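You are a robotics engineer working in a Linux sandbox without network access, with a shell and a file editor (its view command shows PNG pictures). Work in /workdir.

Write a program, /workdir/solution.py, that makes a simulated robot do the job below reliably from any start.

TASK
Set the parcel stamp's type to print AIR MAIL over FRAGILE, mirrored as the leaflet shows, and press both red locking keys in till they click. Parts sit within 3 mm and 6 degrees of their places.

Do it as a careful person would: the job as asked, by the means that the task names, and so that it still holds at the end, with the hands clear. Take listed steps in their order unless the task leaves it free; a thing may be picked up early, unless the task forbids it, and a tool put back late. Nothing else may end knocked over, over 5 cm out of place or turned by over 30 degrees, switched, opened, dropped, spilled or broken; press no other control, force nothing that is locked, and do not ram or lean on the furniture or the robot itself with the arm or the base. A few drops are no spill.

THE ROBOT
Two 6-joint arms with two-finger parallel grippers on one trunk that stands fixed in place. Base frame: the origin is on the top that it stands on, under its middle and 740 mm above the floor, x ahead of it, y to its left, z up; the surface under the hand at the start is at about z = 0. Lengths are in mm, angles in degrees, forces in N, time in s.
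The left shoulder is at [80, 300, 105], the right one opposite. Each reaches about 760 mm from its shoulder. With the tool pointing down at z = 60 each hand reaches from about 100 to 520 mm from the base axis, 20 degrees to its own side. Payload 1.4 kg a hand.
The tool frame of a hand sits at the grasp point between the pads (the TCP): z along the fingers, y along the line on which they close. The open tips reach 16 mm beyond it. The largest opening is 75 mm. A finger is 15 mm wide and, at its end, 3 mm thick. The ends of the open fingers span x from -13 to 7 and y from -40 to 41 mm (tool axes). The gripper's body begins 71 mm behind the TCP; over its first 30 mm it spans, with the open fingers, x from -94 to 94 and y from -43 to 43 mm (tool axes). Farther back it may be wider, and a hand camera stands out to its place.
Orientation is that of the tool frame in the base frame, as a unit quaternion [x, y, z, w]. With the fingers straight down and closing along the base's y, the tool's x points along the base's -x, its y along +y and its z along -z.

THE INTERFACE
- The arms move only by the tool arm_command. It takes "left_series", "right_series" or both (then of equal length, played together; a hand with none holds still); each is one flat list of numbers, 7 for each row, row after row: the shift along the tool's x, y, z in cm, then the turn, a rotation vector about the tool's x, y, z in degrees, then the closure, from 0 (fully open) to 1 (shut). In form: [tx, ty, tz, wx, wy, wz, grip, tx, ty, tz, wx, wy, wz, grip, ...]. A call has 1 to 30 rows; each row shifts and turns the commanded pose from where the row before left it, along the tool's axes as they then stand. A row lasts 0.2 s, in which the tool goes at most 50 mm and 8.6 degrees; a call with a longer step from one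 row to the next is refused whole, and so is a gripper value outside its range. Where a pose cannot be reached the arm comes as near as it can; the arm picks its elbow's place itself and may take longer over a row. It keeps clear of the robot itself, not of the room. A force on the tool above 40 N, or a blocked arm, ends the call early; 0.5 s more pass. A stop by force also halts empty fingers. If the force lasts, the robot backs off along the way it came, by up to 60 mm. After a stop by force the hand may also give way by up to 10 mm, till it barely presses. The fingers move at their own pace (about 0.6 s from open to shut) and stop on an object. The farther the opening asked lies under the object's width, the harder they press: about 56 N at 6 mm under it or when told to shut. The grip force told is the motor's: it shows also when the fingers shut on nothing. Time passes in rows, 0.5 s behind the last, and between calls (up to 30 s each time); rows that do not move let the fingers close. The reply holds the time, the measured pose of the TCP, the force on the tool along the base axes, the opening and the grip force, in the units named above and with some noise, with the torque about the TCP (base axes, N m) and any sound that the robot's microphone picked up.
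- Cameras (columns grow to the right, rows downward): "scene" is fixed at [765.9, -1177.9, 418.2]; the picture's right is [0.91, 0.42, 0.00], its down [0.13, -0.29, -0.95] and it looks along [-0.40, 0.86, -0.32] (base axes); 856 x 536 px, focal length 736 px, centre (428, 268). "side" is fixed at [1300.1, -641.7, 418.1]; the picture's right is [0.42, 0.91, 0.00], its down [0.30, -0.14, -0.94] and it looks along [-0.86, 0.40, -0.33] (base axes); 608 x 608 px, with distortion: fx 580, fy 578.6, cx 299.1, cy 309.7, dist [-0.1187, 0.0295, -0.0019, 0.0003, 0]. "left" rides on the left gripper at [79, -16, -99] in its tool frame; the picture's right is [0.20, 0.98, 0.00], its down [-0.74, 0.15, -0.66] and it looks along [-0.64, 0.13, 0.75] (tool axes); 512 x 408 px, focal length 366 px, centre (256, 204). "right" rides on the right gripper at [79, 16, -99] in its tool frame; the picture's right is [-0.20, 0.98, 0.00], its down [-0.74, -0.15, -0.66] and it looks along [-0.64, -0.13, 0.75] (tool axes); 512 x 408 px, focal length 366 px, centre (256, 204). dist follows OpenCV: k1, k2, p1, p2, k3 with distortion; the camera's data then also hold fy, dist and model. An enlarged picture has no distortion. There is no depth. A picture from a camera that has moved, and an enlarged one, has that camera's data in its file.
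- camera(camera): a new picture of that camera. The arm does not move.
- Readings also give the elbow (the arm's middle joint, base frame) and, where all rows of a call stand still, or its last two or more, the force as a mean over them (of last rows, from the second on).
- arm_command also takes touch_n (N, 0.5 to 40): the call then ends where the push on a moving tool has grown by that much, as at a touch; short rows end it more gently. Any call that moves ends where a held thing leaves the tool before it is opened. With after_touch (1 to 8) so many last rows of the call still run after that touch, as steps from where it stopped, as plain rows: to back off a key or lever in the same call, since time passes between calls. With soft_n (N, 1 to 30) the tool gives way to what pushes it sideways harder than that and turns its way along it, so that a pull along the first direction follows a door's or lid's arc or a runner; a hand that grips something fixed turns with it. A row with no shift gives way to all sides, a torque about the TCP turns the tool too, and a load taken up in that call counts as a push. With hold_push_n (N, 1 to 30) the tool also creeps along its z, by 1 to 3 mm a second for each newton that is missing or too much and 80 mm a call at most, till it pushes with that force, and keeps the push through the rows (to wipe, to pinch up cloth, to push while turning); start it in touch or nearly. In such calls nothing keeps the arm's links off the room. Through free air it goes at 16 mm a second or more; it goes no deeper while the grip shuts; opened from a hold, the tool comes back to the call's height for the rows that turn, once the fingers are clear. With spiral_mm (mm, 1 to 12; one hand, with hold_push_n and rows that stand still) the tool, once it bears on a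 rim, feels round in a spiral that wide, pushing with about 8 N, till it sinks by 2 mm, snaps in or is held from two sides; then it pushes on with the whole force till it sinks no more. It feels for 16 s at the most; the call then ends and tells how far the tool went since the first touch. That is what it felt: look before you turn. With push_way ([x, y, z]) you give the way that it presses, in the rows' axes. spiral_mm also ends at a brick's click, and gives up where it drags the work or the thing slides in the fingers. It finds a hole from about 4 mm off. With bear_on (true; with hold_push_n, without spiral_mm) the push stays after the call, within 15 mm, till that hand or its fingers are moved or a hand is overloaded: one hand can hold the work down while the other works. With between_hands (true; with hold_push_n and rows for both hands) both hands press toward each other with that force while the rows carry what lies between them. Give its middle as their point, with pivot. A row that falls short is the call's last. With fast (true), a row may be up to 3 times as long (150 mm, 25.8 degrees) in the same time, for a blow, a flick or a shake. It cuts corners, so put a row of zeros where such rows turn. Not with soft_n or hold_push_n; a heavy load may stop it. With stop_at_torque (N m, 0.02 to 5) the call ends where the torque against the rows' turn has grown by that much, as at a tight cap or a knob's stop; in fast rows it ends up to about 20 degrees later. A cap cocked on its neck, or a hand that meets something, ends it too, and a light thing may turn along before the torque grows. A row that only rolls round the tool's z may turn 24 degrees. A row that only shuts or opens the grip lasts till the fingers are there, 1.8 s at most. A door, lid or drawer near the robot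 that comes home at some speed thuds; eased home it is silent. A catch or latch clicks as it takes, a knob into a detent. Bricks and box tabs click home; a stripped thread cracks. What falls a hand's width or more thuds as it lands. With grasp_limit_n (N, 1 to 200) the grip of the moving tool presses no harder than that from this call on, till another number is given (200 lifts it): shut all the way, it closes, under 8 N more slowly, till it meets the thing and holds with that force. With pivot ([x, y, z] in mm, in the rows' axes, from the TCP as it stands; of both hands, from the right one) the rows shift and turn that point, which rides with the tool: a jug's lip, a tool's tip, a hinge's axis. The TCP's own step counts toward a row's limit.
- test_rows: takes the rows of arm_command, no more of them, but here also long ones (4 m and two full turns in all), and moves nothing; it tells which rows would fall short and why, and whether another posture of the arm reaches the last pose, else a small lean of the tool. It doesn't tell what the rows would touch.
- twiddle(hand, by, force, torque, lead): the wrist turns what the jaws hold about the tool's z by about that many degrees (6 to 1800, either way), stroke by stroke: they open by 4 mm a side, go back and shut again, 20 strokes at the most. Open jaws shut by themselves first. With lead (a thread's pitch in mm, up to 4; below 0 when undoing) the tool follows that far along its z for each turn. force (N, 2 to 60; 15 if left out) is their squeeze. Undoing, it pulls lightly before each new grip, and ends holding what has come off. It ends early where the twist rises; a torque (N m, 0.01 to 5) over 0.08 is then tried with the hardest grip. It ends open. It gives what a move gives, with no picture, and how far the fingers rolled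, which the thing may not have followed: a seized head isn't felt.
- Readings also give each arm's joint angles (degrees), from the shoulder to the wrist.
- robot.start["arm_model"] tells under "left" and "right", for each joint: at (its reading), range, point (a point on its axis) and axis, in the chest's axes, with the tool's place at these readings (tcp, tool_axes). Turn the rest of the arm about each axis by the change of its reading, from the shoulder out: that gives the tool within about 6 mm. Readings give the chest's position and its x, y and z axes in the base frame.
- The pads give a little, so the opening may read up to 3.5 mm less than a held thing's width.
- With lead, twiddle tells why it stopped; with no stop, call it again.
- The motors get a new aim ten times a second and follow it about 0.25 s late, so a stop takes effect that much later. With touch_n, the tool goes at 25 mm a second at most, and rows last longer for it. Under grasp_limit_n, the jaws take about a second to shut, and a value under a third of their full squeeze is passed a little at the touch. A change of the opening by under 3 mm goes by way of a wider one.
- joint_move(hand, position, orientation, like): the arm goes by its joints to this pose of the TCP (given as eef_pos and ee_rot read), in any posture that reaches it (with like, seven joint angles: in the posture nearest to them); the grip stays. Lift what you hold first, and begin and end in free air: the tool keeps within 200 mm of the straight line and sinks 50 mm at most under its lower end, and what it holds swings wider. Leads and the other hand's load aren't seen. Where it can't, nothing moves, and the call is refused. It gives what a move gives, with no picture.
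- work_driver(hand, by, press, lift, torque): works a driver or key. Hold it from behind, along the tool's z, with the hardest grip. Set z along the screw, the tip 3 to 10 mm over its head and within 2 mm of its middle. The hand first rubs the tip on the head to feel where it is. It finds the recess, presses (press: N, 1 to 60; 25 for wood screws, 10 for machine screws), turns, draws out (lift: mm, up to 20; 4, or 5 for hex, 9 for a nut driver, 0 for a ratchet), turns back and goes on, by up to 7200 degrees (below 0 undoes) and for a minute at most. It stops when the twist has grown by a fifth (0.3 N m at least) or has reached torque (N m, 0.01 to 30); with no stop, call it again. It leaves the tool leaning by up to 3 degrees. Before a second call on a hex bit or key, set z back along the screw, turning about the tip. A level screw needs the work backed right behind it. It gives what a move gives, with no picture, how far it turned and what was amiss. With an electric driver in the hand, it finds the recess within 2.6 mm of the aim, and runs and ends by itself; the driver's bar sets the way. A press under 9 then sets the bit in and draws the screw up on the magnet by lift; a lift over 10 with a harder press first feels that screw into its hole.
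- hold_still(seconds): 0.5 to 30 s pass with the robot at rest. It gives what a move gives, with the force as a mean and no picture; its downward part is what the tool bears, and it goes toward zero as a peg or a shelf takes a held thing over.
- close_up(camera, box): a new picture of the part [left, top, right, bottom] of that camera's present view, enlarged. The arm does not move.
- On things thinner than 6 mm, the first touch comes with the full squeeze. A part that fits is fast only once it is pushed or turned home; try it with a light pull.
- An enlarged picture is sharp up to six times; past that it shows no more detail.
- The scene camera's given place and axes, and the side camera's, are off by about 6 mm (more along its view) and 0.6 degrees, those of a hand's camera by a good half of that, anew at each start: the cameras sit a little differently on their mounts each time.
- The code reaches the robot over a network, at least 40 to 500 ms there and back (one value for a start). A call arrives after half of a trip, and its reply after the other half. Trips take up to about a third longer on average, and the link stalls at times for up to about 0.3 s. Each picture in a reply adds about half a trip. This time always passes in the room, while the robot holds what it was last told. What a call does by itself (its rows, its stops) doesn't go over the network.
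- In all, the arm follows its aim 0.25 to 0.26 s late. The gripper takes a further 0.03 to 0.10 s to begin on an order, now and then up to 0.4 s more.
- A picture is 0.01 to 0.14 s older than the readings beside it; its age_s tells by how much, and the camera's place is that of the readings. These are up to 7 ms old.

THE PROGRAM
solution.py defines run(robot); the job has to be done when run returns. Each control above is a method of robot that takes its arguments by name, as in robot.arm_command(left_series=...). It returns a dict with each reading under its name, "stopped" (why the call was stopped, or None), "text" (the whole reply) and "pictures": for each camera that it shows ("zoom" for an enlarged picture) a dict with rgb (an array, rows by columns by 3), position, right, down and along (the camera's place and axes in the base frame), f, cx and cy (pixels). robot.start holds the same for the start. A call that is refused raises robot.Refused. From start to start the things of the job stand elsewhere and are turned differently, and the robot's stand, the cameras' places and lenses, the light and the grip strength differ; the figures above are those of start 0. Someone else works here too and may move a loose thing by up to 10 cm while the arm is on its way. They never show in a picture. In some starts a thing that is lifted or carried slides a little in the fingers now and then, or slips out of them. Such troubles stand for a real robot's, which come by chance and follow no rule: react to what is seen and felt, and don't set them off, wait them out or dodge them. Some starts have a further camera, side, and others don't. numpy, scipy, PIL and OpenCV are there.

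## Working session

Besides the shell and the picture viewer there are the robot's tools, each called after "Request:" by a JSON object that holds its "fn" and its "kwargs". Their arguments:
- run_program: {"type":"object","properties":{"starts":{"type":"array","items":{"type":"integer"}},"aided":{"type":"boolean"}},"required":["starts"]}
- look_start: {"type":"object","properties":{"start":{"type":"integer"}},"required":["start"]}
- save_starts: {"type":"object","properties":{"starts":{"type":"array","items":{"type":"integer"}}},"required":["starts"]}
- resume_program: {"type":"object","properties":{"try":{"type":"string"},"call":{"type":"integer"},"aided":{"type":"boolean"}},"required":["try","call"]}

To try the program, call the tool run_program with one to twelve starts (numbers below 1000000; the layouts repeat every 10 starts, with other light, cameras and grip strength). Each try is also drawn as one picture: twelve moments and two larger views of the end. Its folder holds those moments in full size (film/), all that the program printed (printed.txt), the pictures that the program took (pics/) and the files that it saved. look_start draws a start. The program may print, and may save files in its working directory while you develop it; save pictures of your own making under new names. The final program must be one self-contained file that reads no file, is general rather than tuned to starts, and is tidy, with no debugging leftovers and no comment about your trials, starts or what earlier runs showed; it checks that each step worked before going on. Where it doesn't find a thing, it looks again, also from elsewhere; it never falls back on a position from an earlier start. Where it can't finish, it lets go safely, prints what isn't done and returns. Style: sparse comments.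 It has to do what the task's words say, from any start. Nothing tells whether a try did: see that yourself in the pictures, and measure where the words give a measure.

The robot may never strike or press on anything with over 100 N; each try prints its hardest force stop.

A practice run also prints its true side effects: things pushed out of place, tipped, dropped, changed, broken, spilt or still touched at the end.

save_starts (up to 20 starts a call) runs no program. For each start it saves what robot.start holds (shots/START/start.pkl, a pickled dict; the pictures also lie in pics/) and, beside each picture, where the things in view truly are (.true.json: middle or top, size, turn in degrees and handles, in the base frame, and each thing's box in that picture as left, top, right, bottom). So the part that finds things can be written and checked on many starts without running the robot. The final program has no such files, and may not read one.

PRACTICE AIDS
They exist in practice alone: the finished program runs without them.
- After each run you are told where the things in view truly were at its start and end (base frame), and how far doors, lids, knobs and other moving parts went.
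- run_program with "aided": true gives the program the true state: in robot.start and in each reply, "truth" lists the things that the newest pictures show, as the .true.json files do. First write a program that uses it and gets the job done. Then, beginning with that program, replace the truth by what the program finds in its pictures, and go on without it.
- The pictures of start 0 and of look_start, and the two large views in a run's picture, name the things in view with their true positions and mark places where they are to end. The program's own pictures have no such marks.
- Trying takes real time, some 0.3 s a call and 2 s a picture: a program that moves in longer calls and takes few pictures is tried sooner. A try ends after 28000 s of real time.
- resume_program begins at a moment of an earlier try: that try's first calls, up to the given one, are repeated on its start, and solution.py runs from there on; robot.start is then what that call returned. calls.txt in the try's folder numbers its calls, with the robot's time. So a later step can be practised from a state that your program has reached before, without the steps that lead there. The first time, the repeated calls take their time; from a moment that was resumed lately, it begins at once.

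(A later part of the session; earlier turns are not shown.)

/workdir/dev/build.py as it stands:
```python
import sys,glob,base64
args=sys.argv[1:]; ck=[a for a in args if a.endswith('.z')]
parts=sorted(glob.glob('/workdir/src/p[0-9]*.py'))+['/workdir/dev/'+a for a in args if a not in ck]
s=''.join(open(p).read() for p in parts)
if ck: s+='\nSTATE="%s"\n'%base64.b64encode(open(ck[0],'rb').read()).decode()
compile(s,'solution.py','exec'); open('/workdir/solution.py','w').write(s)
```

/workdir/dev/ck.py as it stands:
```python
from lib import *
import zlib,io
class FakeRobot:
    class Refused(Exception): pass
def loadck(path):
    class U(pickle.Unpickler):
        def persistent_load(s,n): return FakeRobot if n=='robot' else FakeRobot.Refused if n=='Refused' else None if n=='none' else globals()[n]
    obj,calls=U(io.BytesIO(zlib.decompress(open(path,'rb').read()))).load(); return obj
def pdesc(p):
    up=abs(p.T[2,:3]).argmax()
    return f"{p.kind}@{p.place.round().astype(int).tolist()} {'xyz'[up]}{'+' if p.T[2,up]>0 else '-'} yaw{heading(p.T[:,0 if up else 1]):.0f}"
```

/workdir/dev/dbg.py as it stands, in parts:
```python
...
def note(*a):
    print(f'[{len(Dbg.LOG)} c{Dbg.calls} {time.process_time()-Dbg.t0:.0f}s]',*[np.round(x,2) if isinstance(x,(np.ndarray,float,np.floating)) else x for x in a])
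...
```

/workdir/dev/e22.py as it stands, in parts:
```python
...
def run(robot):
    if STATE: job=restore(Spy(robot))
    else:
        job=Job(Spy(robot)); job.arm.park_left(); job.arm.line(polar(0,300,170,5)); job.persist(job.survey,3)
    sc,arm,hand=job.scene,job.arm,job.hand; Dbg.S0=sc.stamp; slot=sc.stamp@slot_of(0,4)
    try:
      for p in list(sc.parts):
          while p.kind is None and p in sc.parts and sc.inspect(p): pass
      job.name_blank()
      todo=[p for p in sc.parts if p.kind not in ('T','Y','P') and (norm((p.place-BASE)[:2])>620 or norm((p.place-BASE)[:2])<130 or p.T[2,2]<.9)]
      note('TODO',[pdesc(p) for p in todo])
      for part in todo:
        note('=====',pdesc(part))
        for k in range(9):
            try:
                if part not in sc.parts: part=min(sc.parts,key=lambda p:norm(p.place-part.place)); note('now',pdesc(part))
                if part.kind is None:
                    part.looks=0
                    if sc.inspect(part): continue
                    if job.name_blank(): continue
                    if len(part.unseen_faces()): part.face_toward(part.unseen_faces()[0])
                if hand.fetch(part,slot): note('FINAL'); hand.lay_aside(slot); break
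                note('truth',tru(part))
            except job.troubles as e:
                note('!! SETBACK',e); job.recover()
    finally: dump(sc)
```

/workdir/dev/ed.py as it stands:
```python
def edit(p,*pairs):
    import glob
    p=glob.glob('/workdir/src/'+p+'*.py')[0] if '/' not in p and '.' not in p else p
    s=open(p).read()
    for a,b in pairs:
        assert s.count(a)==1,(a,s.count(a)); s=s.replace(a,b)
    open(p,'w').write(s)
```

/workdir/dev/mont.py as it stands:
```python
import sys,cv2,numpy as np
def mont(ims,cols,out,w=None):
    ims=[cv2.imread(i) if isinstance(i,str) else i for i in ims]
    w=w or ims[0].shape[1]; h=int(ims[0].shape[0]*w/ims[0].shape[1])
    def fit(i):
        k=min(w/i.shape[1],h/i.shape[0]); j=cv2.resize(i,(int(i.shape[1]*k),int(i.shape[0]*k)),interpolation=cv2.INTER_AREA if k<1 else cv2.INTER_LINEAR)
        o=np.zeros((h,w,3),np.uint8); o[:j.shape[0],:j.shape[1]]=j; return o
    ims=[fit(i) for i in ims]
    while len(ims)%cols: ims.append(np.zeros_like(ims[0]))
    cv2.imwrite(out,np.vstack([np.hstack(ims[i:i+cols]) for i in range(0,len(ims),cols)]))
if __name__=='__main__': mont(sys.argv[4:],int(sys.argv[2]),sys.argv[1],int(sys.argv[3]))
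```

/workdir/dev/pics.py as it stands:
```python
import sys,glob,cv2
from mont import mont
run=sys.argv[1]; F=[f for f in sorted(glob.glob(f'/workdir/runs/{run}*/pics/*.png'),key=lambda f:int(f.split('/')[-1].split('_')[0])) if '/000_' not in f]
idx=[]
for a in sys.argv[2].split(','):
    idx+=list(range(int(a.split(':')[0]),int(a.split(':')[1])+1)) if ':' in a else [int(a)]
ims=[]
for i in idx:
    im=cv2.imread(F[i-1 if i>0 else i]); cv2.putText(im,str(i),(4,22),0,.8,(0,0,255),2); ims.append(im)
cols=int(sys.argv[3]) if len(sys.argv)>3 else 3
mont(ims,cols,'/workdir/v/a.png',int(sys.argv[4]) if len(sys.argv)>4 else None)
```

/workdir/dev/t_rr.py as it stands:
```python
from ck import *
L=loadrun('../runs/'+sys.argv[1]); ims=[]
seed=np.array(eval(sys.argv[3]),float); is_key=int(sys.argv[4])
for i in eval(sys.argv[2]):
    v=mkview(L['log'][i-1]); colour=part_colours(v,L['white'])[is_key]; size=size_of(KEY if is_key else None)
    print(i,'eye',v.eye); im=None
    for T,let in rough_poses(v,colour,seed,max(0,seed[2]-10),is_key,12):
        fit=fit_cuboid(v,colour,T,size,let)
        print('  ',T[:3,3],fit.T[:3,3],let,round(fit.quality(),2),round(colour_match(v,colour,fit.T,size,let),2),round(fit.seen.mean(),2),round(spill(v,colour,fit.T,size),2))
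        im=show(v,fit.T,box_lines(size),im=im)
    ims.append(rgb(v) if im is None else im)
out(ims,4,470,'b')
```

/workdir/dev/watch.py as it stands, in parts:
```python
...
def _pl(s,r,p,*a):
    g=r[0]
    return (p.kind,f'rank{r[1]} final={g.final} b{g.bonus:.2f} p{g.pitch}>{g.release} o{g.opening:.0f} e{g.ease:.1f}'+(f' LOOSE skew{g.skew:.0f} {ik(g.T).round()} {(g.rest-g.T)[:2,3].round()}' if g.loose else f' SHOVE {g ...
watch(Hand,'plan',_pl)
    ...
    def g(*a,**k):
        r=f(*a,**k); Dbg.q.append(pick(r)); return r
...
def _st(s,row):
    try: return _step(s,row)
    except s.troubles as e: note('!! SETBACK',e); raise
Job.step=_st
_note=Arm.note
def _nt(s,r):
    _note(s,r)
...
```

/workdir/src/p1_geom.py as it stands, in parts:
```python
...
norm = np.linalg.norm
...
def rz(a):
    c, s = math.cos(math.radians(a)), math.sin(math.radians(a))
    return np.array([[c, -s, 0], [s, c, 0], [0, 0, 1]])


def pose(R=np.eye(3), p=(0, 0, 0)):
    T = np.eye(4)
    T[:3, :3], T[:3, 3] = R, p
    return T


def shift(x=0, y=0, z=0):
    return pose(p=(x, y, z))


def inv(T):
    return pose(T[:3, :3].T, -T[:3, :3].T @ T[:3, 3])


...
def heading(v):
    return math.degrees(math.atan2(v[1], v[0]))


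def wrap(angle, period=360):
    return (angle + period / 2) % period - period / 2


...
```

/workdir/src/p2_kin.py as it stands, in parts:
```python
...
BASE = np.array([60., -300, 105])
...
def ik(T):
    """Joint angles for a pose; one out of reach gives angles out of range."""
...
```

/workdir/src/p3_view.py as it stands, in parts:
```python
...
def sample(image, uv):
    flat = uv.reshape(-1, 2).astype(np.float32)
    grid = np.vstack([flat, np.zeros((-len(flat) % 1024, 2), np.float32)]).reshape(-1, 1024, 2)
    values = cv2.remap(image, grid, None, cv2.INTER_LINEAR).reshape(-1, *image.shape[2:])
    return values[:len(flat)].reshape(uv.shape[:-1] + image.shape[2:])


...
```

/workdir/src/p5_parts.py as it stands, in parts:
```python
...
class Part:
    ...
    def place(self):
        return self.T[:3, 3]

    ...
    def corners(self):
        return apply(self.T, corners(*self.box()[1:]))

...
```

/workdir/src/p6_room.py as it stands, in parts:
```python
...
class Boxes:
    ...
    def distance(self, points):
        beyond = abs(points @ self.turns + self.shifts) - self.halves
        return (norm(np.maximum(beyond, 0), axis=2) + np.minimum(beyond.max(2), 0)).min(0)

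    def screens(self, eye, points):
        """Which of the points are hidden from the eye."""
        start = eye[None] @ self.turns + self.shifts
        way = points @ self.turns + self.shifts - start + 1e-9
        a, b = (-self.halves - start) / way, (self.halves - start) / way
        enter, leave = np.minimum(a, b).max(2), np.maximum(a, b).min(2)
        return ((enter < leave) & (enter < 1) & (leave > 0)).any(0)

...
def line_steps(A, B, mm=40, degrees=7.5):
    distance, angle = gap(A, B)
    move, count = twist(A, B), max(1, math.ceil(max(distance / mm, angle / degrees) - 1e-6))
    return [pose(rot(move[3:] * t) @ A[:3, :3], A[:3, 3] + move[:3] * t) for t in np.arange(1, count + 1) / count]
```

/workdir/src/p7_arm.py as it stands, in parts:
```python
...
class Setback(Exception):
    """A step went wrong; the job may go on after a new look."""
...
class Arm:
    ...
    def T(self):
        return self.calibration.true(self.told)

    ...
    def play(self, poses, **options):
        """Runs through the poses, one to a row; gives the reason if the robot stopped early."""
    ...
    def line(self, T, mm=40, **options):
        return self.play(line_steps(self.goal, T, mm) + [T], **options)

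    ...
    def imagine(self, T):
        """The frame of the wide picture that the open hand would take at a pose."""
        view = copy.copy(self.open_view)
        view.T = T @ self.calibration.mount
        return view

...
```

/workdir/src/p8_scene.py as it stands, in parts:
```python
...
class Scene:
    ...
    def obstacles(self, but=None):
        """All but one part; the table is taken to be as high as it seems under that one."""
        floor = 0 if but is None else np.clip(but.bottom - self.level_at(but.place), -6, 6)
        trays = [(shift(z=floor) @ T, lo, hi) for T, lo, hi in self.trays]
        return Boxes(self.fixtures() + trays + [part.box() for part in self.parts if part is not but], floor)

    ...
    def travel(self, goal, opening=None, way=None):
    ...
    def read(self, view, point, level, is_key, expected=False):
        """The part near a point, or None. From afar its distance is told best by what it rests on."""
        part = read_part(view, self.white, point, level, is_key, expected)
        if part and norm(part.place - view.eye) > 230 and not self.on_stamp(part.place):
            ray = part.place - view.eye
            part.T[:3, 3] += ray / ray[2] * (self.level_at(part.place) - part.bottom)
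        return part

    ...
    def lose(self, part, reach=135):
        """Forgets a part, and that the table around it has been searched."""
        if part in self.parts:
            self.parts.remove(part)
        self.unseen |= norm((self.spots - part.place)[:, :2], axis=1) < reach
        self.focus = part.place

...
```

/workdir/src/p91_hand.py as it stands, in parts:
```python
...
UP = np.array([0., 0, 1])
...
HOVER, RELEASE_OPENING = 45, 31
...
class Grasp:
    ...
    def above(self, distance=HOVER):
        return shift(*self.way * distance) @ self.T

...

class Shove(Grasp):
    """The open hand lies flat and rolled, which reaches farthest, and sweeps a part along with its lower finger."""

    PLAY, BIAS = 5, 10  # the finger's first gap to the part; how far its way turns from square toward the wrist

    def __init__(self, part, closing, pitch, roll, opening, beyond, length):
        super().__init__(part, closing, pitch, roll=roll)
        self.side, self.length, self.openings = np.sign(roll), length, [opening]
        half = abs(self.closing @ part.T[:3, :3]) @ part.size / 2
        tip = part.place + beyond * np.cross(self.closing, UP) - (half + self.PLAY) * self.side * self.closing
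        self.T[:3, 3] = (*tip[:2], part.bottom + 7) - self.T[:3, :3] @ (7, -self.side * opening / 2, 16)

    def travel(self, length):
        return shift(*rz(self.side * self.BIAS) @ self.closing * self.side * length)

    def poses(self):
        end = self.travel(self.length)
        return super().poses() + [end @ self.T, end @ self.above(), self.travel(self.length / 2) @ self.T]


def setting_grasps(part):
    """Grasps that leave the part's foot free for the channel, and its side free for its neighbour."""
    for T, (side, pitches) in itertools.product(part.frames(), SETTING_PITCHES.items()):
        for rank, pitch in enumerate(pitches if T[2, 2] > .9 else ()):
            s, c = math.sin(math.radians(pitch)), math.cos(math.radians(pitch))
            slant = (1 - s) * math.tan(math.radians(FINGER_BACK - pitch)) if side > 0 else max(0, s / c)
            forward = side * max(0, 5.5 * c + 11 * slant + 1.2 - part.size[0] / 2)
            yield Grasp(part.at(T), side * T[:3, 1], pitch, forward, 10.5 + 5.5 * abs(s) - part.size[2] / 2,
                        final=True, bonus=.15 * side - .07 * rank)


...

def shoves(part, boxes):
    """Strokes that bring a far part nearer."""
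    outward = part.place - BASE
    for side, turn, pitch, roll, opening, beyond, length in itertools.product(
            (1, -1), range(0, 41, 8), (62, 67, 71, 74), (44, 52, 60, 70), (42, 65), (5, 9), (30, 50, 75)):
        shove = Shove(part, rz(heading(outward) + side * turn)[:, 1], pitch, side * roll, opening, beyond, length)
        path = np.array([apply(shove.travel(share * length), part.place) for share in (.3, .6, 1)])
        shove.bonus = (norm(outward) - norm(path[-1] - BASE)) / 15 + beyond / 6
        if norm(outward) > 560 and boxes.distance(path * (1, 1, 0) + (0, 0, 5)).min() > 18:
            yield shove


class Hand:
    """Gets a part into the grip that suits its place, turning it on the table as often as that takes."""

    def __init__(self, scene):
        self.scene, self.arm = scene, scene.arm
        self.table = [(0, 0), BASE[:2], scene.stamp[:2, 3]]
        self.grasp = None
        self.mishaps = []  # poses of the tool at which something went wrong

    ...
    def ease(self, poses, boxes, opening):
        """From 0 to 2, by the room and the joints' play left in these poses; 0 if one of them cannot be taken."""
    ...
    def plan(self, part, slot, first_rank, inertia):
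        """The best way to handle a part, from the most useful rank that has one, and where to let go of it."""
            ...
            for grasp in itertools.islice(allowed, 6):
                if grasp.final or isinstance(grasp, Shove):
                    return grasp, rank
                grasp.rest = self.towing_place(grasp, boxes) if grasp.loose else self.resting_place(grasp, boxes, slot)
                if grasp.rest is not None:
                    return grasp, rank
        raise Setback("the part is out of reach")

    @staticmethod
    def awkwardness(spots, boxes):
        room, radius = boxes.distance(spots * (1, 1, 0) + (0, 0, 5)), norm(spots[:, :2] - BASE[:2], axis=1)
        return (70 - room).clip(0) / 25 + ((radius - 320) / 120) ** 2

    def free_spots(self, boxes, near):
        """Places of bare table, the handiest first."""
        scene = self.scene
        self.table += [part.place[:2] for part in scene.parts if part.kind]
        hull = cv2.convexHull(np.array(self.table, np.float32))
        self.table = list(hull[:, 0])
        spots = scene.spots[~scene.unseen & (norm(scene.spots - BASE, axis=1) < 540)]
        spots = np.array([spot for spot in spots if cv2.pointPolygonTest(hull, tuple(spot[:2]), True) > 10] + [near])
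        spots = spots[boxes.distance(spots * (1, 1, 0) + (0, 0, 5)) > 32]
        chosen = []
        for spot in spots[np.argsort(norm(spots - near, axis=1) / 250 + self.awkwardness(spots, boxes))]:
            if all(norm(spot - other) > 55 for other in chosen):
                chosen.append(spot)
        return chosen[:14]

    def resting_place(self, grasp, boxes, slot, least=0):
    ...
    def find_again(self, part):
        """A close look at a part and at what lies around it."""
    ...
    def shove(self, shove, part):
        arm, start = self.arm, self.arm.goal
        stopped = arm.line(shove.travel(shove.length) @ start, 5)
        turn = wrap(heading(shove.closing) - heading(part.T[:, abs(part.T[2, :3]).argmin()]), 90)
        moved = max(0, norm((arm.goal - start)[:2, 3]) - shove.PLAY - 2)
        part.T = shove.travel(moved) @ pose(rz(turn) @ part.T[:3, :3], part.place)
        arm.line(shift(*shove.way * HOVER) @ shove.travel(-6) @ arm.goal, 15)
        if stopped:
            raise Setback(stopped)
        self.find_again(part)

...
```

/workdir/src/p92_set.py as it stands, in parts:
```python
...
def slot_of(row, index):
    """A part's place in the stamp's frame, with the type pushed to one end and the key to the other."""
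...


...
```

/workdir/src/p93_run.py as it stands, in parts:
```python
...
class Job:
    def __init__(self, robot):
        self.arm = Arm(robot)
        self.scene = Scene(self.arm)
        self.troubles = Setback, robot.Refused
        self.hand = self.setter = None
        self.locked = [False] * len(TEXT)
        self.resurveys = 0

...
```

```bash
cd /workdir; grep -v -E "TEXT|reread True" runs/034_start34/printed.txt | cut -c1-170 | head -120
```

```text
[1 c153 1s] inspect A@[554, -223, 11] z+ yaw67 [(0, -1), (1, 1)]
[2 c156 2s] inspect None@[785, -246, 11] z+ yaw19 [(0, -1), (1, 1), (2, 1)]
[3 c159 3s] inspect I@[103, -216, 12] z+ yaw49 [(1, -1)]
[3 c159 3s] TODO ['key@[755, -361, 10] z+ yaw82', 'blank@[785, -246, 11] z+ yaw19', 'I@[103, -216, 12] z+ yaw49']
[3 c159 3s] ===== key@[755, -361, 10] z+ yaw82
[3 c160 3s] plan key rank2 final=False b-1.35 p56>56 o39 e1.6 LOOSE skew22 [-7. 66. 42. 16. 88. 23.] [-95.  55.]
[5 c166 4s] plan key rank2 final=False b-1.33 p56>56 o39 e1.5 LOOSE skew22 [-7. 68. 38. 18. 88. 23.] [-35.  35.]
[6 c175 4s] check_hold 0 13.3 [ 5.8 -0.  14.8] [ 0.  0. 90.]
[6 c177 5s] check_hold 0 13.3 [ 5.8 -0.  14.8] [ 0. -0. 90.]
[6 c180 5s] put_down key@[720, -328, 10] z+ yaw81
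[6 c180 5s] truth ('locking k', [721.0, -329.0, 10.0], 71.0, 0)
[6 c181 5s] plan key rank1 final=False b0.00 p46>31 o30 e1.7
[8 c187 5s] plan key rank1 final=False b0.00 p52>37 o30 e1.7
Traceback (most recent call last):
  File "solution.py", line 2274, in run
    if hand.fetch(part,slot): note('FINAL'); hand.lay_aside(slot); break
       ~~~~~~~~~~^^^^^^^^^^^
  File "solution.py", line 1764, in fetch
    grasp = self.approach(part, slot)
  File "solution.py", line 1672, in approach
    self.find_again(part)
    ~~~~~~~~~~~~~~~^^^^^^
  File "solution.py", line 1657, in find_again
    scene.observe(self.arm.look(), scene.on_stamp(part.place))
    ~~~~~~~~~~~~~^^^^^^^^^^^^^^^^^^^^^^^^^^^^^^^^^^^^^^^^^^^^^
  File "solution.py", line 1245, in observe
    self.note_trays(view, boxes)
    ~~~~~~~~~~~~~~~^^^^^^^^^^^^^
  File "solution.py", line 1189, in note_trays
    green = sample(((red < -.06) & (bright < -.25)).astype(np.float32), view.project(points[seen]))
  File "solution.py", line 145, in sample
    values = cv2.remap(image, grid, None, cv2.INTER_LINEAR).reshape(-1, *image.shape[2:])
             ~~~~~~~~~^^^^^^^^^^^^^^^^^^^^^^^^^^^^^^^^^^^^^
cv2.error: OpenCV(4.12.0) /io/opencv/modules/imgproc/src/imgwarp.cpp:1703: error: (-215:Assertion failed) !_map1.empty() in function 'remap'
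```

```bash
cd /workdir/dev; python3 - <<'E'
from ed import edit
edit('p3',("np.zeros((-len(flat) % 1024, 2), np.float32)","np.zeros((1024 - len(flat) % 1024, 2), np.float32)"))
edit('p93',("self.troubles = Setback, robot.Refused","self.troubles = Setback, robot.Refused, ValueError, cv2.error  # the last two come of fits to useless pictures"))
edit('watch.py',("    except s.troubles as e: note('!! SETBACK',e); raise","    except s.troubles as e:\n        note('!! SETBACK',e)\n        if not isinstance(e,Setback): import traceback; print('BUG',traceback.format_exc()[-700:])\n        raise"))
edit('e22.py',("      note('TODO'","      todo.sort(key=lambda p:-norm(p.place-BASE))\n      note('TODO'"))
E
python3 build.py dbg.py watch.py e22.py ../runs/032_start34/ck_0150.z
```

```text
(no output)
```

Request:
{"fn": "resume_program", "kwargs": {"try": "032_start34", "call": 150, "aided": true}}

```text
start 34: the program ran to its end; ended at 406 s after 203 calls; force stops 0; side effects: none; picture: runs/035_start34/film.png
truly, at the start (base frame, mm): letter a type block middle [498.0, -216.0, 12.0], turned -64.0 degrees; letter a type block middle [438.0, -171.0, 12.0], turned 53.0 degrees; letter a type block middle [553.0, -229.0, 12.0], turned 66.0 degrees; letter i type block middle [260.0, -195.0, 12.0], turned 177.0 degrees; letter i type block middle [179.0, -217.0, 12.0], turned -110.0 degrees; letter i type block middle [110.0, -216.0, 12.0], turned -132.0 degrees; letter r type block middle [534.0, -371.0, 12.0], turned 110.0 degrees; letter r type block middle [329.0, -327.0, 12.0], turned -49.0 degrees; blank type block middle [784.0, -253.0, 11.0], turned -161.0 degrees; letter m type block middle [461.0, -495.0, 12.0], turned -28.0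 degrees; letter l type block middle [314.0, -131.0, 12.0], turned 163.0 degrees; letter l type block middle [547.0, -290.0, 12.0], turned -179.0 degrees; letter f type block middle [139.0, 69.0, 12.0], turned -7.0 degrees; letter g type block middle [498.0, -90.0, 12.0], turned 147.0 degrees; letter e type block middle [210.0, -297.0, 12.0], turned 179.0 degrees; locking key middle [756.0, -370.0, 10.0], turned 81.0 degrees
truly, at the end (base frame, mm): letter a type block middle [498.0, -216.0, 12.0], turned -64.0 degrees; letter a type block middle [438.0, -171.0, 12.0], turned 53.0 degrees; letter a type block middle [553.0, -229.0, 12.0], turned 66.0 degrees; letter i type block middle [260.0, -195.0, 12.0], turned 177.0 degrees; letter i type block middle [179.0, -217.0, 12.0], turned -110.0 degrees; letter i type block middle [6.0, -126.0, 12.0], turned 168.0 degrees; letter r type block middle [534.0, -371.0, 12.0], turned 110.0 degrees; letter r type block middle [329.0, -327.0, 12.0], turned -49.0 degrees; blank type block middle [760.0, -210.0, 11.0], turned -171.0 degrees; letter m type block middle [461.0, -495.0, 12.0], turned -28.0 degrees; letter l type block middle [314.0, -131.0, 12.0], turned 163.0 degrees; letter l type block middle [547.0, -290.0, 12.0], turned -179.0 degrees; letter f type block middle [139.0, 69.0, 12.0], turned -7.0 degrees; letter g type block middle [498.0, -90.0, 12.0], turned 147.0 degrees; letter e type block middle [210.0, -297.0, 12.0], turned 179.0 degrees; locking key middle [386.0, -93.0, 10.0], turned 70.0 degrees

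[27 c249 19s] plan key rank0 final=True b0.08 p16>16 o36 e2.0
[28 c252 19s] reread True key@[377, -83, 9] z+ yaw71 -0.6
[29 c258 19s] check_hold 1.85 19.3 [-1.6 -0.  17.8] [ 1.  0. 89.]
[29 c258 19s] FINAL
[30 c261 19s] check_hold 1.84 19.3 [-1.7 -0.1 17.9] [ 1.  0. 89.]
[30 c264 19s] put_down key@[381, -84, 10] z+ yaw71
[30 c264 19s] ===== key@[381, -84, 10] z+ yaw71
[30 c265 19s] plan key rank0 final=True b0.08 p16>16 o36 e2.0
[31 c268 19s] reread True key@[381, -85, 10] z+ yaw71 -0.3
[32 c270 19s] plan key rank0 final=True b0.08 p16>16 o36 e2.0
[33 c273 20s] reread True key@[381, -84, 10] z+ yaw70 -0.4
[34 c279 20s] check_hold 1.84 18.9 [-0.7 -0.1 17.9] [ 1.  0. 89.]
[34 c279 20s] FINAL
[35 c282 20s] check_hold 1.84 18.9 [-0.7 -0.1 18. ] [ 1.  0. 89.]
[35 c285 20s] put_down key@[380, -85, 10] z+ yaw70
[35 c285 20s] ===== I@[103, -216, 12] z+ yaw49
[35 c286 21s] plan I rank2 final=False b-0.87 p0>0 o41 e1.5 LOOSE skew26 [ 50. -29. 148.  61.  90.  26.] [-99.  99.]
[36 c289 21s] reread True I@[105, -215, 12] z+ yaw49 1.7
[37 c291 22s] plan I rank2 final=False b-0.91 p0>0 o41 e1.7 LOOSE skew27 [ 49. -28. 148.  61.  90.  27.] [-99.  99.]
[38 c294 22s] reread True I@[105, -215, 13] z+ yaw49 2.2
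[38 c299 22s] check_hold 1.84 18.7 [ 4.8  0.  17.1] [ 2. -1. 88.]
[38 c301 22s] check_hold 1.84 18.7 [ 4.8  0.  17.1] [ 0.  1. 89.]
[38 c304 22s] put_down I@[4, -121, 11] z+ yaw49
[38 c304 22s] truth ('letter i ', [2.0, -123.0, 8.0], 20.0, 90)
[38 c305 22s] plan I rank0 final=True b0.15 p24>24 o36 e2.0
[39 c308 22s] reread True I@[-6, -122, 14] x- yaw-70 6.1
[41 c312 23s] plan I rank0 final=False b0.94 p-33>42 o36 e2.0
[42 c315 24s] reread True I@[-4, -122, 12] x- yaw-69 3.6
[43 c318 24s] plan I rank0 final=False b0.94 p-33>42 o36 e2.0
[44 c321 25s] reread True I@[-4, -123, 13] x- yaw-69 4.0
[45 c325 25s] check_hold 1.83 19.3 [ 2.2  0.1 15.5] [-86.   0.   4.]
[46 c328 25s] check_hold 1.82 19.3 [ 2.   0.  15.8] [-12.   0.  78.]
[46 c331 25s] put_down I@[-6, -123, 11] z+ yaw171
[46 c331 25s] truth ('letter i ', [5.0, -125.0, 12.0], 169.0, 0)
[46 c332 25s] plan I rank0 final=True b0.15 p24>24 o36 e2.0
[47 c335 25s] reread True I@[-5, -124, 15] z+ yaw170 4.0
[48 c337 25s] plan I rank0 final=True b0.15 p24>24 o36 e2.0
[49 c340 25s] reread True I@[-5, -124, 15] z+ yaw170 4.5
[50 c346 25s] check_hold 1.81 19.1 [ 0.8 -0.1 18. ] [ 2. -0. 88.]
[50 c346 25s] FINAL
[51 c350 26s] check_hold 1.82 19.1 [ 0.8 -0.1 18. ] [ 2. -0. 88.]
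[51 c353 26s] put_down I@[-3, -125, 11] z+ yaw169
```

```bash
cd /workdir; grep -v -E "TEXT|reread True" runs/035_start34/printed.txt | cut -c1-170 | head -70
```

```text
[1 c153 1s] inspect A@[554, -223, 11] z+ yaw67 [(0, -1), (1, 1)]
[2 c156 2s] inspect None@[785, -246, 11] z+ yaw19 [(0, -1), (1, 1), (2, 1)]
[3 c159 3s] inspect I@[103, -216, 12] z+ yaw49 [(1, -1)]
[3 c159 3s] TODO ['blank@[785, -246, 11] z+ yaw19', 'key@[755, -361, 10] z+ yaw82', 'I@[103, -216, 12] z+ yaw49']
[3 c159 3s] ===== blank@[785, -246, 11] z+ yaw19
[3 c160 5s] plan blank rank3 final=False b2.08 p71>71 o42 e1.3 SHOVE 1 L30 turn8 [-3. 74. 42. -6. 75. 65.]
[5 c166 7s] plan blank rank3 final=False b2.08 p71>71 o42 e1.5 SHOVE 1 L30 turn8 [-3. 72. 44. -6. 76. 55.]
[8 c177 8s] shove blank@[776, -226, 14] z+ yaw1 r 720
[8 c177 8s] truth ('blank typ', [777.0, -231.0, 11.0], -179.0, 0)
[8 c178 10s] plan blank rank3 final=False b2.08 p67>67 o42 e1.3 SHOVE 1 L30 turn8 [-2. 73. 39.  2. 76. 64.]
[10 c183 13s] plan blank rank3 final=False b2.34 p71>71 o42 e1.2 SHOVE 1 L30 turn16 [-3. 76. 34. -0. 67. 51.]
[12 c189 15s] plan blank rank3 final=False b2.34 p71>71 o42 e1.1 SHOVE 1 L30 turn16 [-3. 77. 33.  0. 67. 51.]
[14 c198 15s] reread False blank@[762, -203, 13] z+ yaw22 2.4
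[14 c198 15s] lose blank@[762, -203, 13] z+ yaw22
[16 c200 15s] ! shove the part is not where it was
[16 c200 15s] !! SETBACK the part is not where it was
[16 c201 15s] recover None
[16 c201 15s] now key@[755, -361, 10] z+ yaw82
[16 c202 16s] plan key rank2 final=False b-1.35 p56>56 o39 e1.6 LOOSE skew22 [-7. 66. 42. 16. 88. 23.] [-95.  55.]
[18 c208 17s] plan key rank2 final=False b-1.33 p56>56 o39 e1.5 LOOSE skew22 [-7. 68. 38. 18. 88. 23.] [-95.  55.]
[19 c216 17s] check_hold 0 13.2 [10.6 -0.  15.2] [-0.  1. 89.]
[19 c218 17s] check_hold 0 13.1 [10.6 -0.  15.2] [-0.  1. 89.]
[19 c221 17s] put_down key@[660, -309, 10] z+ yaw81
[19 c221 17s] truth ('locking k', [660.0, -312.0, 10.0], 71.0, 0)
[19 c222 17s] plan key rank1 final=False b0.00 p38>25 o30 e2.0
[22 c228 18s] plan key rank1 final=False b0.00 p38>25 o30 e2.0
[24 c237 18s] check_hold 1.22 13.1 [ 2.2 -0.2 12. ] [-0. -0. 90.]
[25 c240 19s] check_hold 1.43 13.1 [ 3.1  0.1 13.8] [ 0. 30. 60.]
[25 c243 19s] put_down key@[383, -87, 10] z+ yaw71
[25 c243 19s] truth ('locking k', [381.0, -89.0, 10.0], 71.0, 0)
[25 c244 19s] plan key rank0 final=True b-0.06 p6>6 o36 e2.0
[27 c249 19s] plan key rank0 final=True b0.08 p16>16 o36 e2.0
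[29 c258 19s] check_hold 1.85 19.3 [-1.6 -0.  17.8] [ 1.  0. 89.]
[29 c258 19s] FINAL
[30 c261 19s] check_hold 1.84 19.3 [-1.7 -0.1 17.9] [ 1.  0. 89.]
[30 c264 19s] put_down key@[381, -84, 10] z+ yaw71
[30 c264 19s] ===== key@[381, -84, 10] z+ yaw71
[30 c265 19s] plan key rank0 final=True b0.08 p16>16 o36 e2.0
[32 c270 19s] plan key rank0 final=True b0.08 p16>16 o36 e2.0
[34 c279 20s] check_hold 1.84 18.9 [-0.7 -0.1 17.9] [ 1.  0. 89.]
[34 c279 20s] FINAL
[35 c282 20s] check_hold 1.84 18.9 [-0.7 -0.1 18. ] [ 1.  0. 89.]
[35 c285 20s] put_down key@[380, -85, 10] z+ yaw70
[35 c285 20s] ===== I@[103, -216, 12] z+ yaw49
[35 c286 21s] plan I rank2 final=False b-0.87 p0>0 o41 e1.5 LOOSE skew26 [ 50. -29. 148.  61.  90.  26.] [-99.  99.]
[37 c291 22s] plan I rank2 final=False b-0.91 p0>0 o41 e1.7 LOOSE skew27 [ 49. -28. 148.  61.  90.  27.] [-99.  99.]
[38 c299 22s] check_hold 1.84 18.7 [ 4.8  0.  17.1] [ 2. -1. 88.]
[38 c301 22s] check_hold 1.84 18.7 [ 4.8  0.  17.1] [ 0.  1. 89.]
[38 c304 22s] put_down I@[4, -121, 11] z+ yaw49
[38 c304 22s] truth ('letter i ', [2.0, -123.0, 8.0], 20.0, 90)
[38 c305 22s] plan I rank0 final=True b0.15 p24>24 o36 e2.0
[41 c312 23s] plan I rank0 final=False b0.94 p-33>42 o36 e2.0
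[43 c318 24s] plan I rank0 final=False b0.94 p-33>42 o36 e2.0
[45 c325 25s] check_hold 1.83 19.3 [ 2.2  0.1 15.5] [-86.   0.   4.]
[46 c328 25s] check_hold 1.82 19.3 [ 2.   0.  15.8] [-12.   0.  78.]
[46 c331 25s] put_down I@[-6, -123, 11] z+ yaw171
[46 c331 25s] truth ('letter i ', [5.0, -125.0, 12.0], 169.0, 0)
[46 c332 25s] plan I rank0 final=True b0.15 p24>24 o36 e2.0
[48 c337 25s] plan I rank0 final=True b0.15 p24>24 o36 e2.0
[50 c346 25s] check_hold 1.81 19.1 [ 0.8 -0.1 18. ] [ 2. -0. 88.]
[50 c346 25s] FINAL
[51 c350 26s] check_hold 1.82 19.1 [ 0.8 -0.1 18. ] [ 2. -0. 88.]
[51 c353 26s] put_down I@[-3, -125, 11] z+ yaw169
```

```bash
cd /workdir/dev; python3 pics.py 035_start34 6,7,8,13,14,15,16,38 4 470; sed -i 's/is_key,12):/is_key,12):/' t_rr.py; OMP_NUM_THREADS=1 python3 t_rr.py 035_start34 "(14,16)" "(762,-203,13)" 0
```

```text
14 eye [ 616.43 -190.23   79.04]
16 eye [ 616.43 -190.23   79.04]
```

View /workdir/v/a.png

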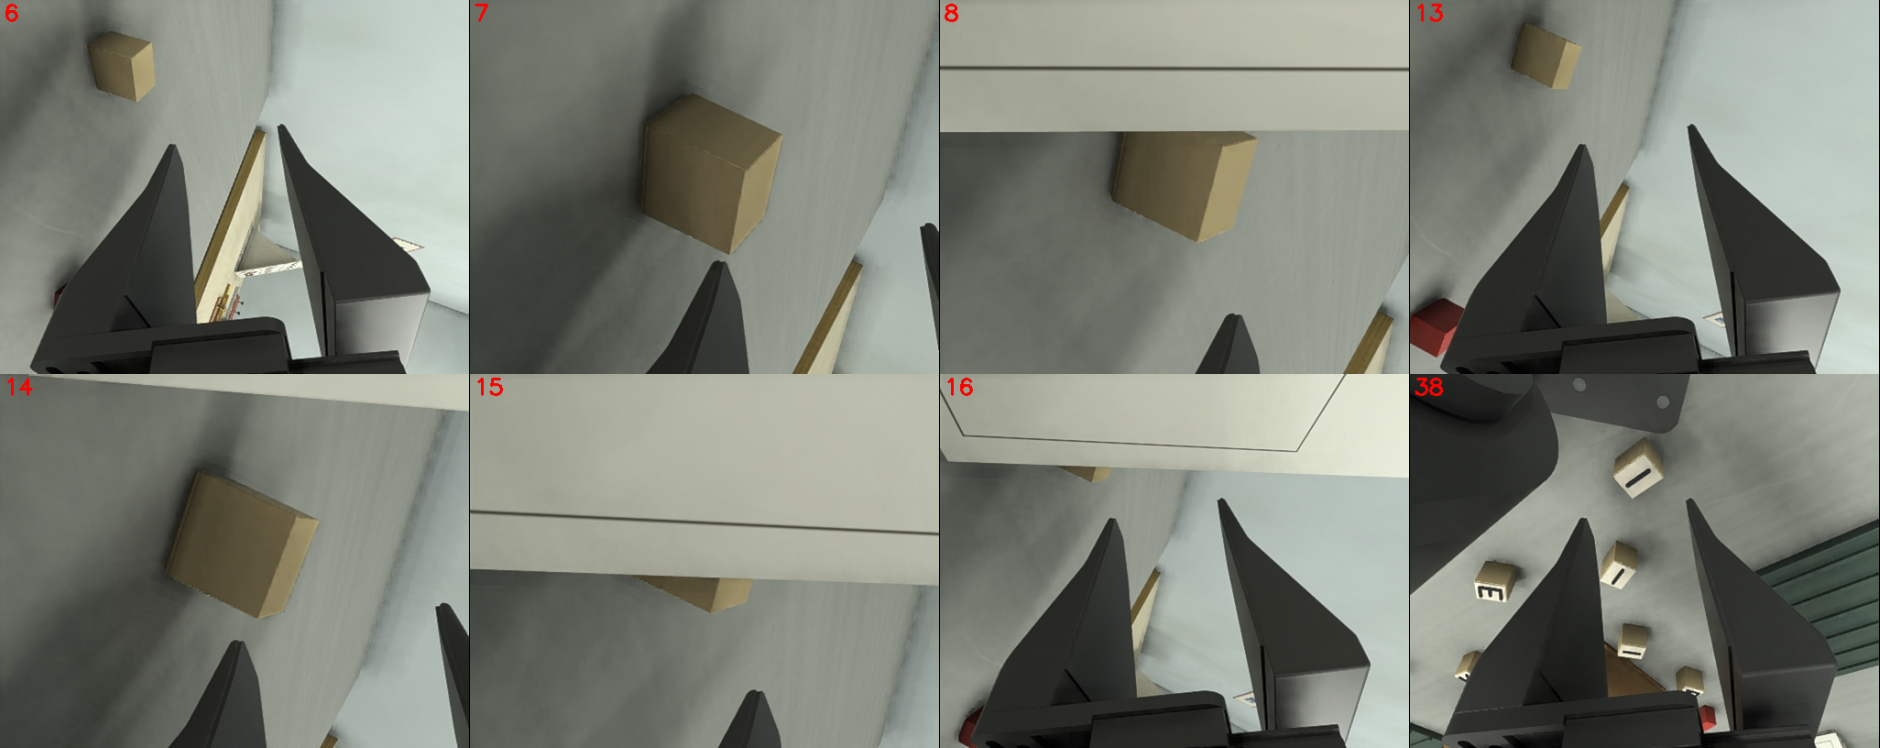

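```bash
cd /workdir/dev; python3 - <<'E'
from ed import edit
edit('p91',("""            raise Setback(stopped)
        self.find_again(part)
""","""            raise Setback(stopped)
"""),
("""        if not found:
            scene.lose(part)
        for other in scene.parts:
            if found""","""        if not found and scene.obstacles(part).screens(self.arm.imagine(self.arm.T).eye, part.corners()).mean() < .3:
            scene.lose(part)
        for other in scene.parts:
            if found"""),
("        if part not in scene.parts or part.kind != kind:","        if not found or part not in scene.parts or part.kind != kind:"),
("            if boxes.distance(np.array([(*spot[:2], 5)]))[0] > 25 and self.ease([T, shift(z=25) @ T], boxes, grasp.opening):\n                return T",
 "            if self.on_table(spot, -25) and boxes.distance(np.array([(*spot[:2], 5)]))[0] > 25:\n                if self.ease([T, shift(z=25) @ T], boxes, grasp.opening):\n                    return T"),
('''    def free_spots(self, boxes, near):
        """Places of bare table, the handiest first."""
        scene = self.scene
        self.table += [part.place[:2] for part in scene.parts if part.kind]
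        hull = cv2.convexHull(np.array(self.table, np.float32))
        self.table = list(hull[:, 0])
        spots = scene.spots[~scene.unseen & (norm(scene.spots - BASE, axis=1) < 540)]
        spots = np.array([spot for spot in spots if cv2.pointPolygonTest(hull, tuple(spot[:2]), True) > 10] + [near])
''','''    def on_table(self, spot, margin):
        return spot[0] > 60 and cv2.pointPolygonTest(self.table, tuple(spot[:2]), True) > margin

    def free_spots(self, boxes, near):
        """Places of bare table, the handiest first."""
        scene = self.scene
        spots = scene.spots[~scene.unseen & (norm(scene.spots - BASE, axis=1) < 540)]
        spots = np.array([spot for spot in spots if self.on_table(spot, 10)] + [near])
'''),
("        self.table = [(0, 0), BASE[:2], scene.stamp[:2, 3]]\n","        self.table = np.float32([(0, 0), BASE[:2], scene.stamp[:2, 3]])  # an outline within which the table is sure to be\n"),
("        around = part.place + corners((-8, -8, -8), (8, 8, 8))\n","        around = part.place + corners((-8, -8, -8), (8, 8, 8))\n        self.table = cv2.convexHull(np.float32([*self.table, *(part.place[:2] for part in self.scene.parts)]))[:, 0]\n"))
E
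cat > t_far8.py <<'E'
from ck import *
job=loadck(sys.argv[1]); sc,arm,hand=job.scene,job.arm,job.hand
arm.allows=lambda *a:True
slot=sc.stamp@slot_of(0,4)
p=max(sc.parts,key=lambda p:norm(p.place-BASE)); T0=p.T.copy()
for d in ((0,0),(4,0),(0,5),(-3,-5),(3,5)):
  p.T=shift(*d)@T0; print('---')
  for k in range(7):
    try: g,rank=hand.plan(p,slot,0,1/400)
    except Setback as e: print(pdesc(p),e); break
    print(pdesc(p),round(norm((p.place-BASE)[:2])),rank,f'b{g.bonus:.2f} p{g.pitch} e{g.ease:.1f} skew{g.skew:.0f}',ik(g.T).round(),(int(g.side),g.length,round(wrap(heading(g.closing)-90-heading(p.place-BASE)))) if rank==3 else '')
    if rank<3: break
    turn = wrap(heading(g.closing) - heading(p.T[:, abs(p.T[2, :3]).argmin()]), 90)
    p.T=g.travel(g.length-7)@pose(rz(turn)@p.T[:3,:3],p.place)
E
OMP_NUM_THREADS=1 python3 t_far8.py ../runs/032_start34/ck_0150.z
```

```text
---
None@[786, -245, 11] z+ yaw20 728 3 b2.08 p71 e1.2 skew28 [-3. 74. 41. -5. 75. 65.] (1, 30, 8)
None@[777, -224, 11] z+ yaw12 722 3 b2.34 p71 e1.0 skew35 [-2. 78. 31.  1. 67. 52.] (1, 30, 16)
None@[765, -204, 11] z+ yaw22 the part is out of reach
---
None@[790, -245, 11] z+ yaw20 732 3 b2.34 p74 e0.4 skew41 [-3. 80. 28. -0. 68. 45.] (1, 30, 16)
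None@[779, -225, 11] z+ yaw20 723 3 b2.34 p71 e0.9 skew35 [-2. 79. 30.  2. 67. 52.] (1, 30, 16)
None@[766, -205, 11] z+ yaw22 the part is out of reach
---
None@[786, -240, 11] z+ yaw20 729 3 b2.34 p74 e0.8 skew41 [-3. 77. 33. -3. 68. 45.] (1, 30, 16)
None@[774, -220, 11] z+ yaw21 719 3 b2.34 p71 e0.8 skew28 [-3. 77. 34. -1. 66. 61.] (1, 30, 16)
None@[762, -201, 11] z+ yaw22 the part is out of reach
---
None@[783, -250, 11] z+ yaw20 725 3 b2.08 p67 e1.4 skew31 [-3. 76. 34.  4. 76. 64.] (1, 30, 8)
None@[775, -229, 11] z+ yaw12 718 3 b2.07 p67 e1.5 skew31 [-2. 72. 41.  0. 76. 64.] (1, 30, 8)
None@[765, -207, 11] z+ yaw14 the part is out of reach
---
None@[789, -240, 11] z+ yaw20 732 3 b2.34 p74 e0.5 skew41 [-2. 79. 29. -1. 68. 45.] (1, 30, 16)
None@[777, -220, 11] z+ yaw21 722 3 b2.34 p71 e0.5 skew28 [-3. 79. 30.  1. 66. 61.] (1, 30, 16)
None@[765, -201, 11] z+ yaw22 the part is out of reach
```

```bash
cd /workdir/dev; python3 - <<'E'
from ed import edit
edit('p91',("""    ways += itertools.product(range(-40, 41, 10), range(44, 60, 3), range(-24, 25, 8))
    for (turn, pitch, roll), (forward, rise) in itertools.product(ways, ((-4, 1), (-4, 5), (0, 3))):
""","""    ways += itertools.product(range(-30, 31, 5), range(47, 62, 2), (-24, -16, -8, 0, 8, 16, 24, 28, 32))
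    for (turn, pitch, roll), (forward, rise) in itertools.product(ways, ((-4, 1), (-4, 5.5), (0, 3), (0, 5.5))):
"""),
("        if grasp.skew + 3 * forward < 18:","        if abs(wrap(heading(grasp.T[:, 1]) - part.yaw, 90)) + 3 * forward < 18:"),
("heading(part.T[:, abs(part.T[2, :3]).argmin()]), 90)","part.yaw, 90)"))
edit('p5',("    def at(self, T):","""    @property
    def yaw(self):
        \"\"\"The heading of its level edges, modulo 90 degrees.\"\"\"
        return heading(self.T[:, abs(self.T[2, :3]).argmin()])

    def at(self, T):"""))
E
OMP_NUM_THREADS=1 python3 t_far8.py ../runs/032_start34/ck_0150.z
```

```text
---
None@[786, -245, 11] z+ yaw20 728 3 b2.08 p71 e1.2 skew28 [-3. 74. 41. -5. 75. 65.] (1, 30, 8)
None@[777, -224, 11] z+ yaw12 722 3 b2.34 p71 e1.0 skew35 [-2. 78. 31.  1. 67. 52.] (1, 30, 16)
None@[765, -204, 11] z+ yaw22 the part is out of reach
---
None@[790, -245, 11] z+ yaw20 732 3 b2.34 p74 e0.4 skew41 [-3. 80. 28. -0. 68. 45.] (1, 30, 16)
None@[779, -225, 11] z+ yaw20 723 3 b2.34 p71 e0.9 skew35 [-2. 79. 30.  2. 67. 52.] (1, 30, 16)
None@[766, -205, 11] z+ yaw22 the part is out of reach
---
None@[786, -240, 11] z+ yaw20 729 3 b2.34 p74 e0.8 skew41 [-3. 77. 33. -3. 68. 45.] (1, 30, 16)
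None@[774, -220, 11] z+ yaw21 719 3 b2.34 p71 e0.8 skew28 [-3. 77. 34. -1. 66. 61.] (1, 30, 16)
None@[762, -201, 11] z+ yaw22 the part is out of reach
---
None@[783, -250, 11] z+ yaw20 725 3 b2.08 p67 e1.4 skew31 [-3. 76. 34.  4. 76. 64.] (1, 30, 8)
None@[775, -229, 11] z+ yaw12 718 2 b-1.92 p59 e0.4 skew33 [ 2. 74. 28. 19. 83. 28.] 
---
None@[789, -240, 11] z+ yaw20 732 3 b2.34 p74 e0.5 skew41 [-2. 79. 29. -1. 68. 45.] (1, 30, 16)
None@[777, -220, 11] z+ yaw21 722 3 b2.34 p71 e0.5 skew28 [-3. 79. 30.  1. 66. 61.] (1, 30, 16)
None@[765, -201, 11] z+ yaw22 the part is out of reach
```

```bash
cd /workdir/dev; python3 - <<'E'
from ed import edit
s=open('/workdir/src/p91_hand.py').read()
a=s.index('class Shove('); b=s.index('def setting_grasps')
c=s.index('def shoves('); d=s.index('class Hand:')
edit('p91',(s[a:b],'''class Shove(Grasp):
    """The open hand lies flat and rolled, which reaches farthest, and sweeps a part along with its lower finger.

    The sweep's way is turned toward the wrist by `bias`; the fingertip must lie beyond the line of that push."""

    PLAY = 5

    def __init__(self, part, closing, pitch, roll, opening, bias, length):
        super().__init__(part, closing, pitch, roll=roll)
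        side = np.sign(roll)
        self.sweep, self.length, self.openings = rz(side * bias) @ self.closing * side, length, [opening]
        half = abs(self.closing @ part.T[:3, :3]) @ part.size / 2
        tip = part.place + (5.5 + bias / 5) * np.cross(self.closing, UP) - (half + self.PLAY) * side * self.closing
        self.T[:3, 3] = (*tip[:2], part.bottom + 7) - self.T[:3, :3] @ (7, -side * opening / 2, 16)
        self.touching = shift(*self.PLAY * side * self.closing)

    def swept(self, share):
        return shift(*self.sweep * self.length * share)

    def poses(self):
        later = [self.swept(.5) @ self.T, self.swept(1) @ self.T, self.swept(1) @ self.above()]
        return super().poses() + [self.touching @ T for T in later]


'''),(s[c:d],'''def awkwardness(spots, boxes):
    room, radius = boxes.distance(spots * (1, 1, 0) + (0, 0, 5)), norm(spots[:, :2] - BASE[:2], axis=1)
    return (70 - room).clip(0) / 25 + ((radius - 320) / 120) ** 2


def shoves(part, boxes):
    """Sweeps that bring a far part nearer."""
    outward = part.place - BASE
    for side, turn, bias, length in itertools.product((1, -1), range(0, 33, 8), (10, 20, 30), (18, 30, 50)):
        path = part.place + np.outer((0, .5, 1), rz(heading(outward) + side * (90 + turn + bias))[:, 0] * length)
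        gain = -np.diff(awkwardness(path, boxes)).sum()
        if norm(outward) > 560 and gain > 0 and boxes.distance(path[1:] * (1, 1, 0) + (0, 0, 5)).min() > 18:
            for pitch, roll, opening in itertools.product((62, 67, 71, 74), (44, 52, 60, 70), (42, 65)):
                shove = Shove(part, rz(heading(outward) + side * turn)[:, 1], pitch, side * roll, opening, bias, length)
                shove.bonus = 1.5 * gain
                yield shove


'''),
('''    @staticmethod
    def awkwardness(spots, boxes):
        room, radius = boxes.distance(spots * (1, 1, 0) + (0, 0, 5)), norm(spots[:, :2] - BASE[:2], axis=1)
        return (70 - room).clip(0) / 25 + ((radius - 320) / 120) ** 2

''',''),
('''        stopped = arm.line(shove.travel(shove.length) @ start, 5)
        turn = wrap(heading(shove.closing) - part.yaw, 90)
        moved = max(0, norm((arm.goal - start)[:2, 3]) - shove.PLAY - 2)
        part.T = shove.travel(moved) @ pose(rz(turn) @ part.T[:3, :3], part.place)
        arm.line(shift(*shove.way * HOVER) @ shove.travel(-6) @ arm.goal, 15)
''','''        stopped = arm.play(line_steps(start, shove.touching @ start, 3)
                           + line_steps(shove.touching @ start, shove.swept(1) @ shove.touching @ start, 5))
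        part.T = shove.swept(1) @ pose(rz(wrap(heading(shove.closing) - part.yaw, 90)) @ part.T[:3, :3], part.place)
        arm.line(shift(*shove.way * HOVER) @ inv(shove.touching) @ arm.goal, 15)
'''))
s=open('/workdir/src/p91_hand.py').read().replace('self.awkwardness','awkwardness'); open('/workdir/src/p91_hand.py','w').write(s)
edit('watch.py',("f' SHOVE {g.side} L{g.length}","f' SHOVE {wrap(heading(g.sweep)-heading(p.place-BASE)):.0f} L{g.length}"))
edit('t_far8.py',("int(g.side),","round(wrap(heading(g.sweep)-heading(p.place-BASE))),"),("g.travel(g.length-7)","g.swept(1)"))
E
OMP_NUM_THREADS=1 python3 t_far8.py ../runs/032_start34/ck_0150.z
```

```text
---
None@[786, -245, 11] z+ yaw20 728 3 b0.87 p71 e1.3 skew36 [-2. 75. 38. -3. 76. 55.] (128, 18, 8)
None@[774, -232, 11] z+ yaw12 717 2 b-1.93 p59 e0.6 skew33 [ 2. 74. 30. 18. 83. 28.] 
---
None@[790, -245, 11] z+ yaw20 732 3 b1.04 p71 e0.8 skew28 [-3. 78. 33. -2. 75. 65.] (128, 30, 8)
None@[770, -223, 11] z+ yaw12 714 2 b-2.02 p59 e0.5 skew30 [ 2. 72. 33. 17. 77. 24.] 
---
None@[786, -240, 11] z+ yaw20 729 3 b0.61 p71 e1.2 skew28 [-3. 75. 40. -5. 75. 65.] (118, 18, 8)
None@[777, -225, 11] z+ yaw13 720 3 b0.08 p71 e1.3 skew42 [-2. 78. 31.  2. 68. 44.] (136, 18, 16)
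None@[762, -214, 11] z+ yaw22 708 3 b0.05 p67 e1.5 skew31 [-2. 75. 36.  4. 67. 60.] (126, 18, 16)
None@[750, -200, 11] z+ yaw23 the part is out of reach
---
None@[783, -250, 11] z+ yaw20 725 3 b0.84 p71 e1.9 skew42 [-2. 73. 41. -5. 77. 47.] (128, 18, 8)
None@[771, -236, 11] z+ yaw12 714 2 b-1.93 p59 e0.9 skew33 [ 2. 71. 34. 16. 83. 28.] 
---
None@[789, -240, 11] z+ yaw20 732 3 b0.91 p71 e0.8 skew28 [-3. 78. 34. -2. 75. 65.] (128, 18, 8)
None@[777, -227, 11] z+ yaw13 721 3 b0.00 p67 e1.5 skew31 [-1. 75. 36.  3. 76. 64.] (128, 30, 8)
None@[756, -205, 11] z+ yaw14 703 3 b0.25 p71 e1.2 skew28 [-2. 71. 47. -7. 66. 61.] (136, 18, 16)
None@[742, -194, 11] z+ yaw24 the part is out of reach
```

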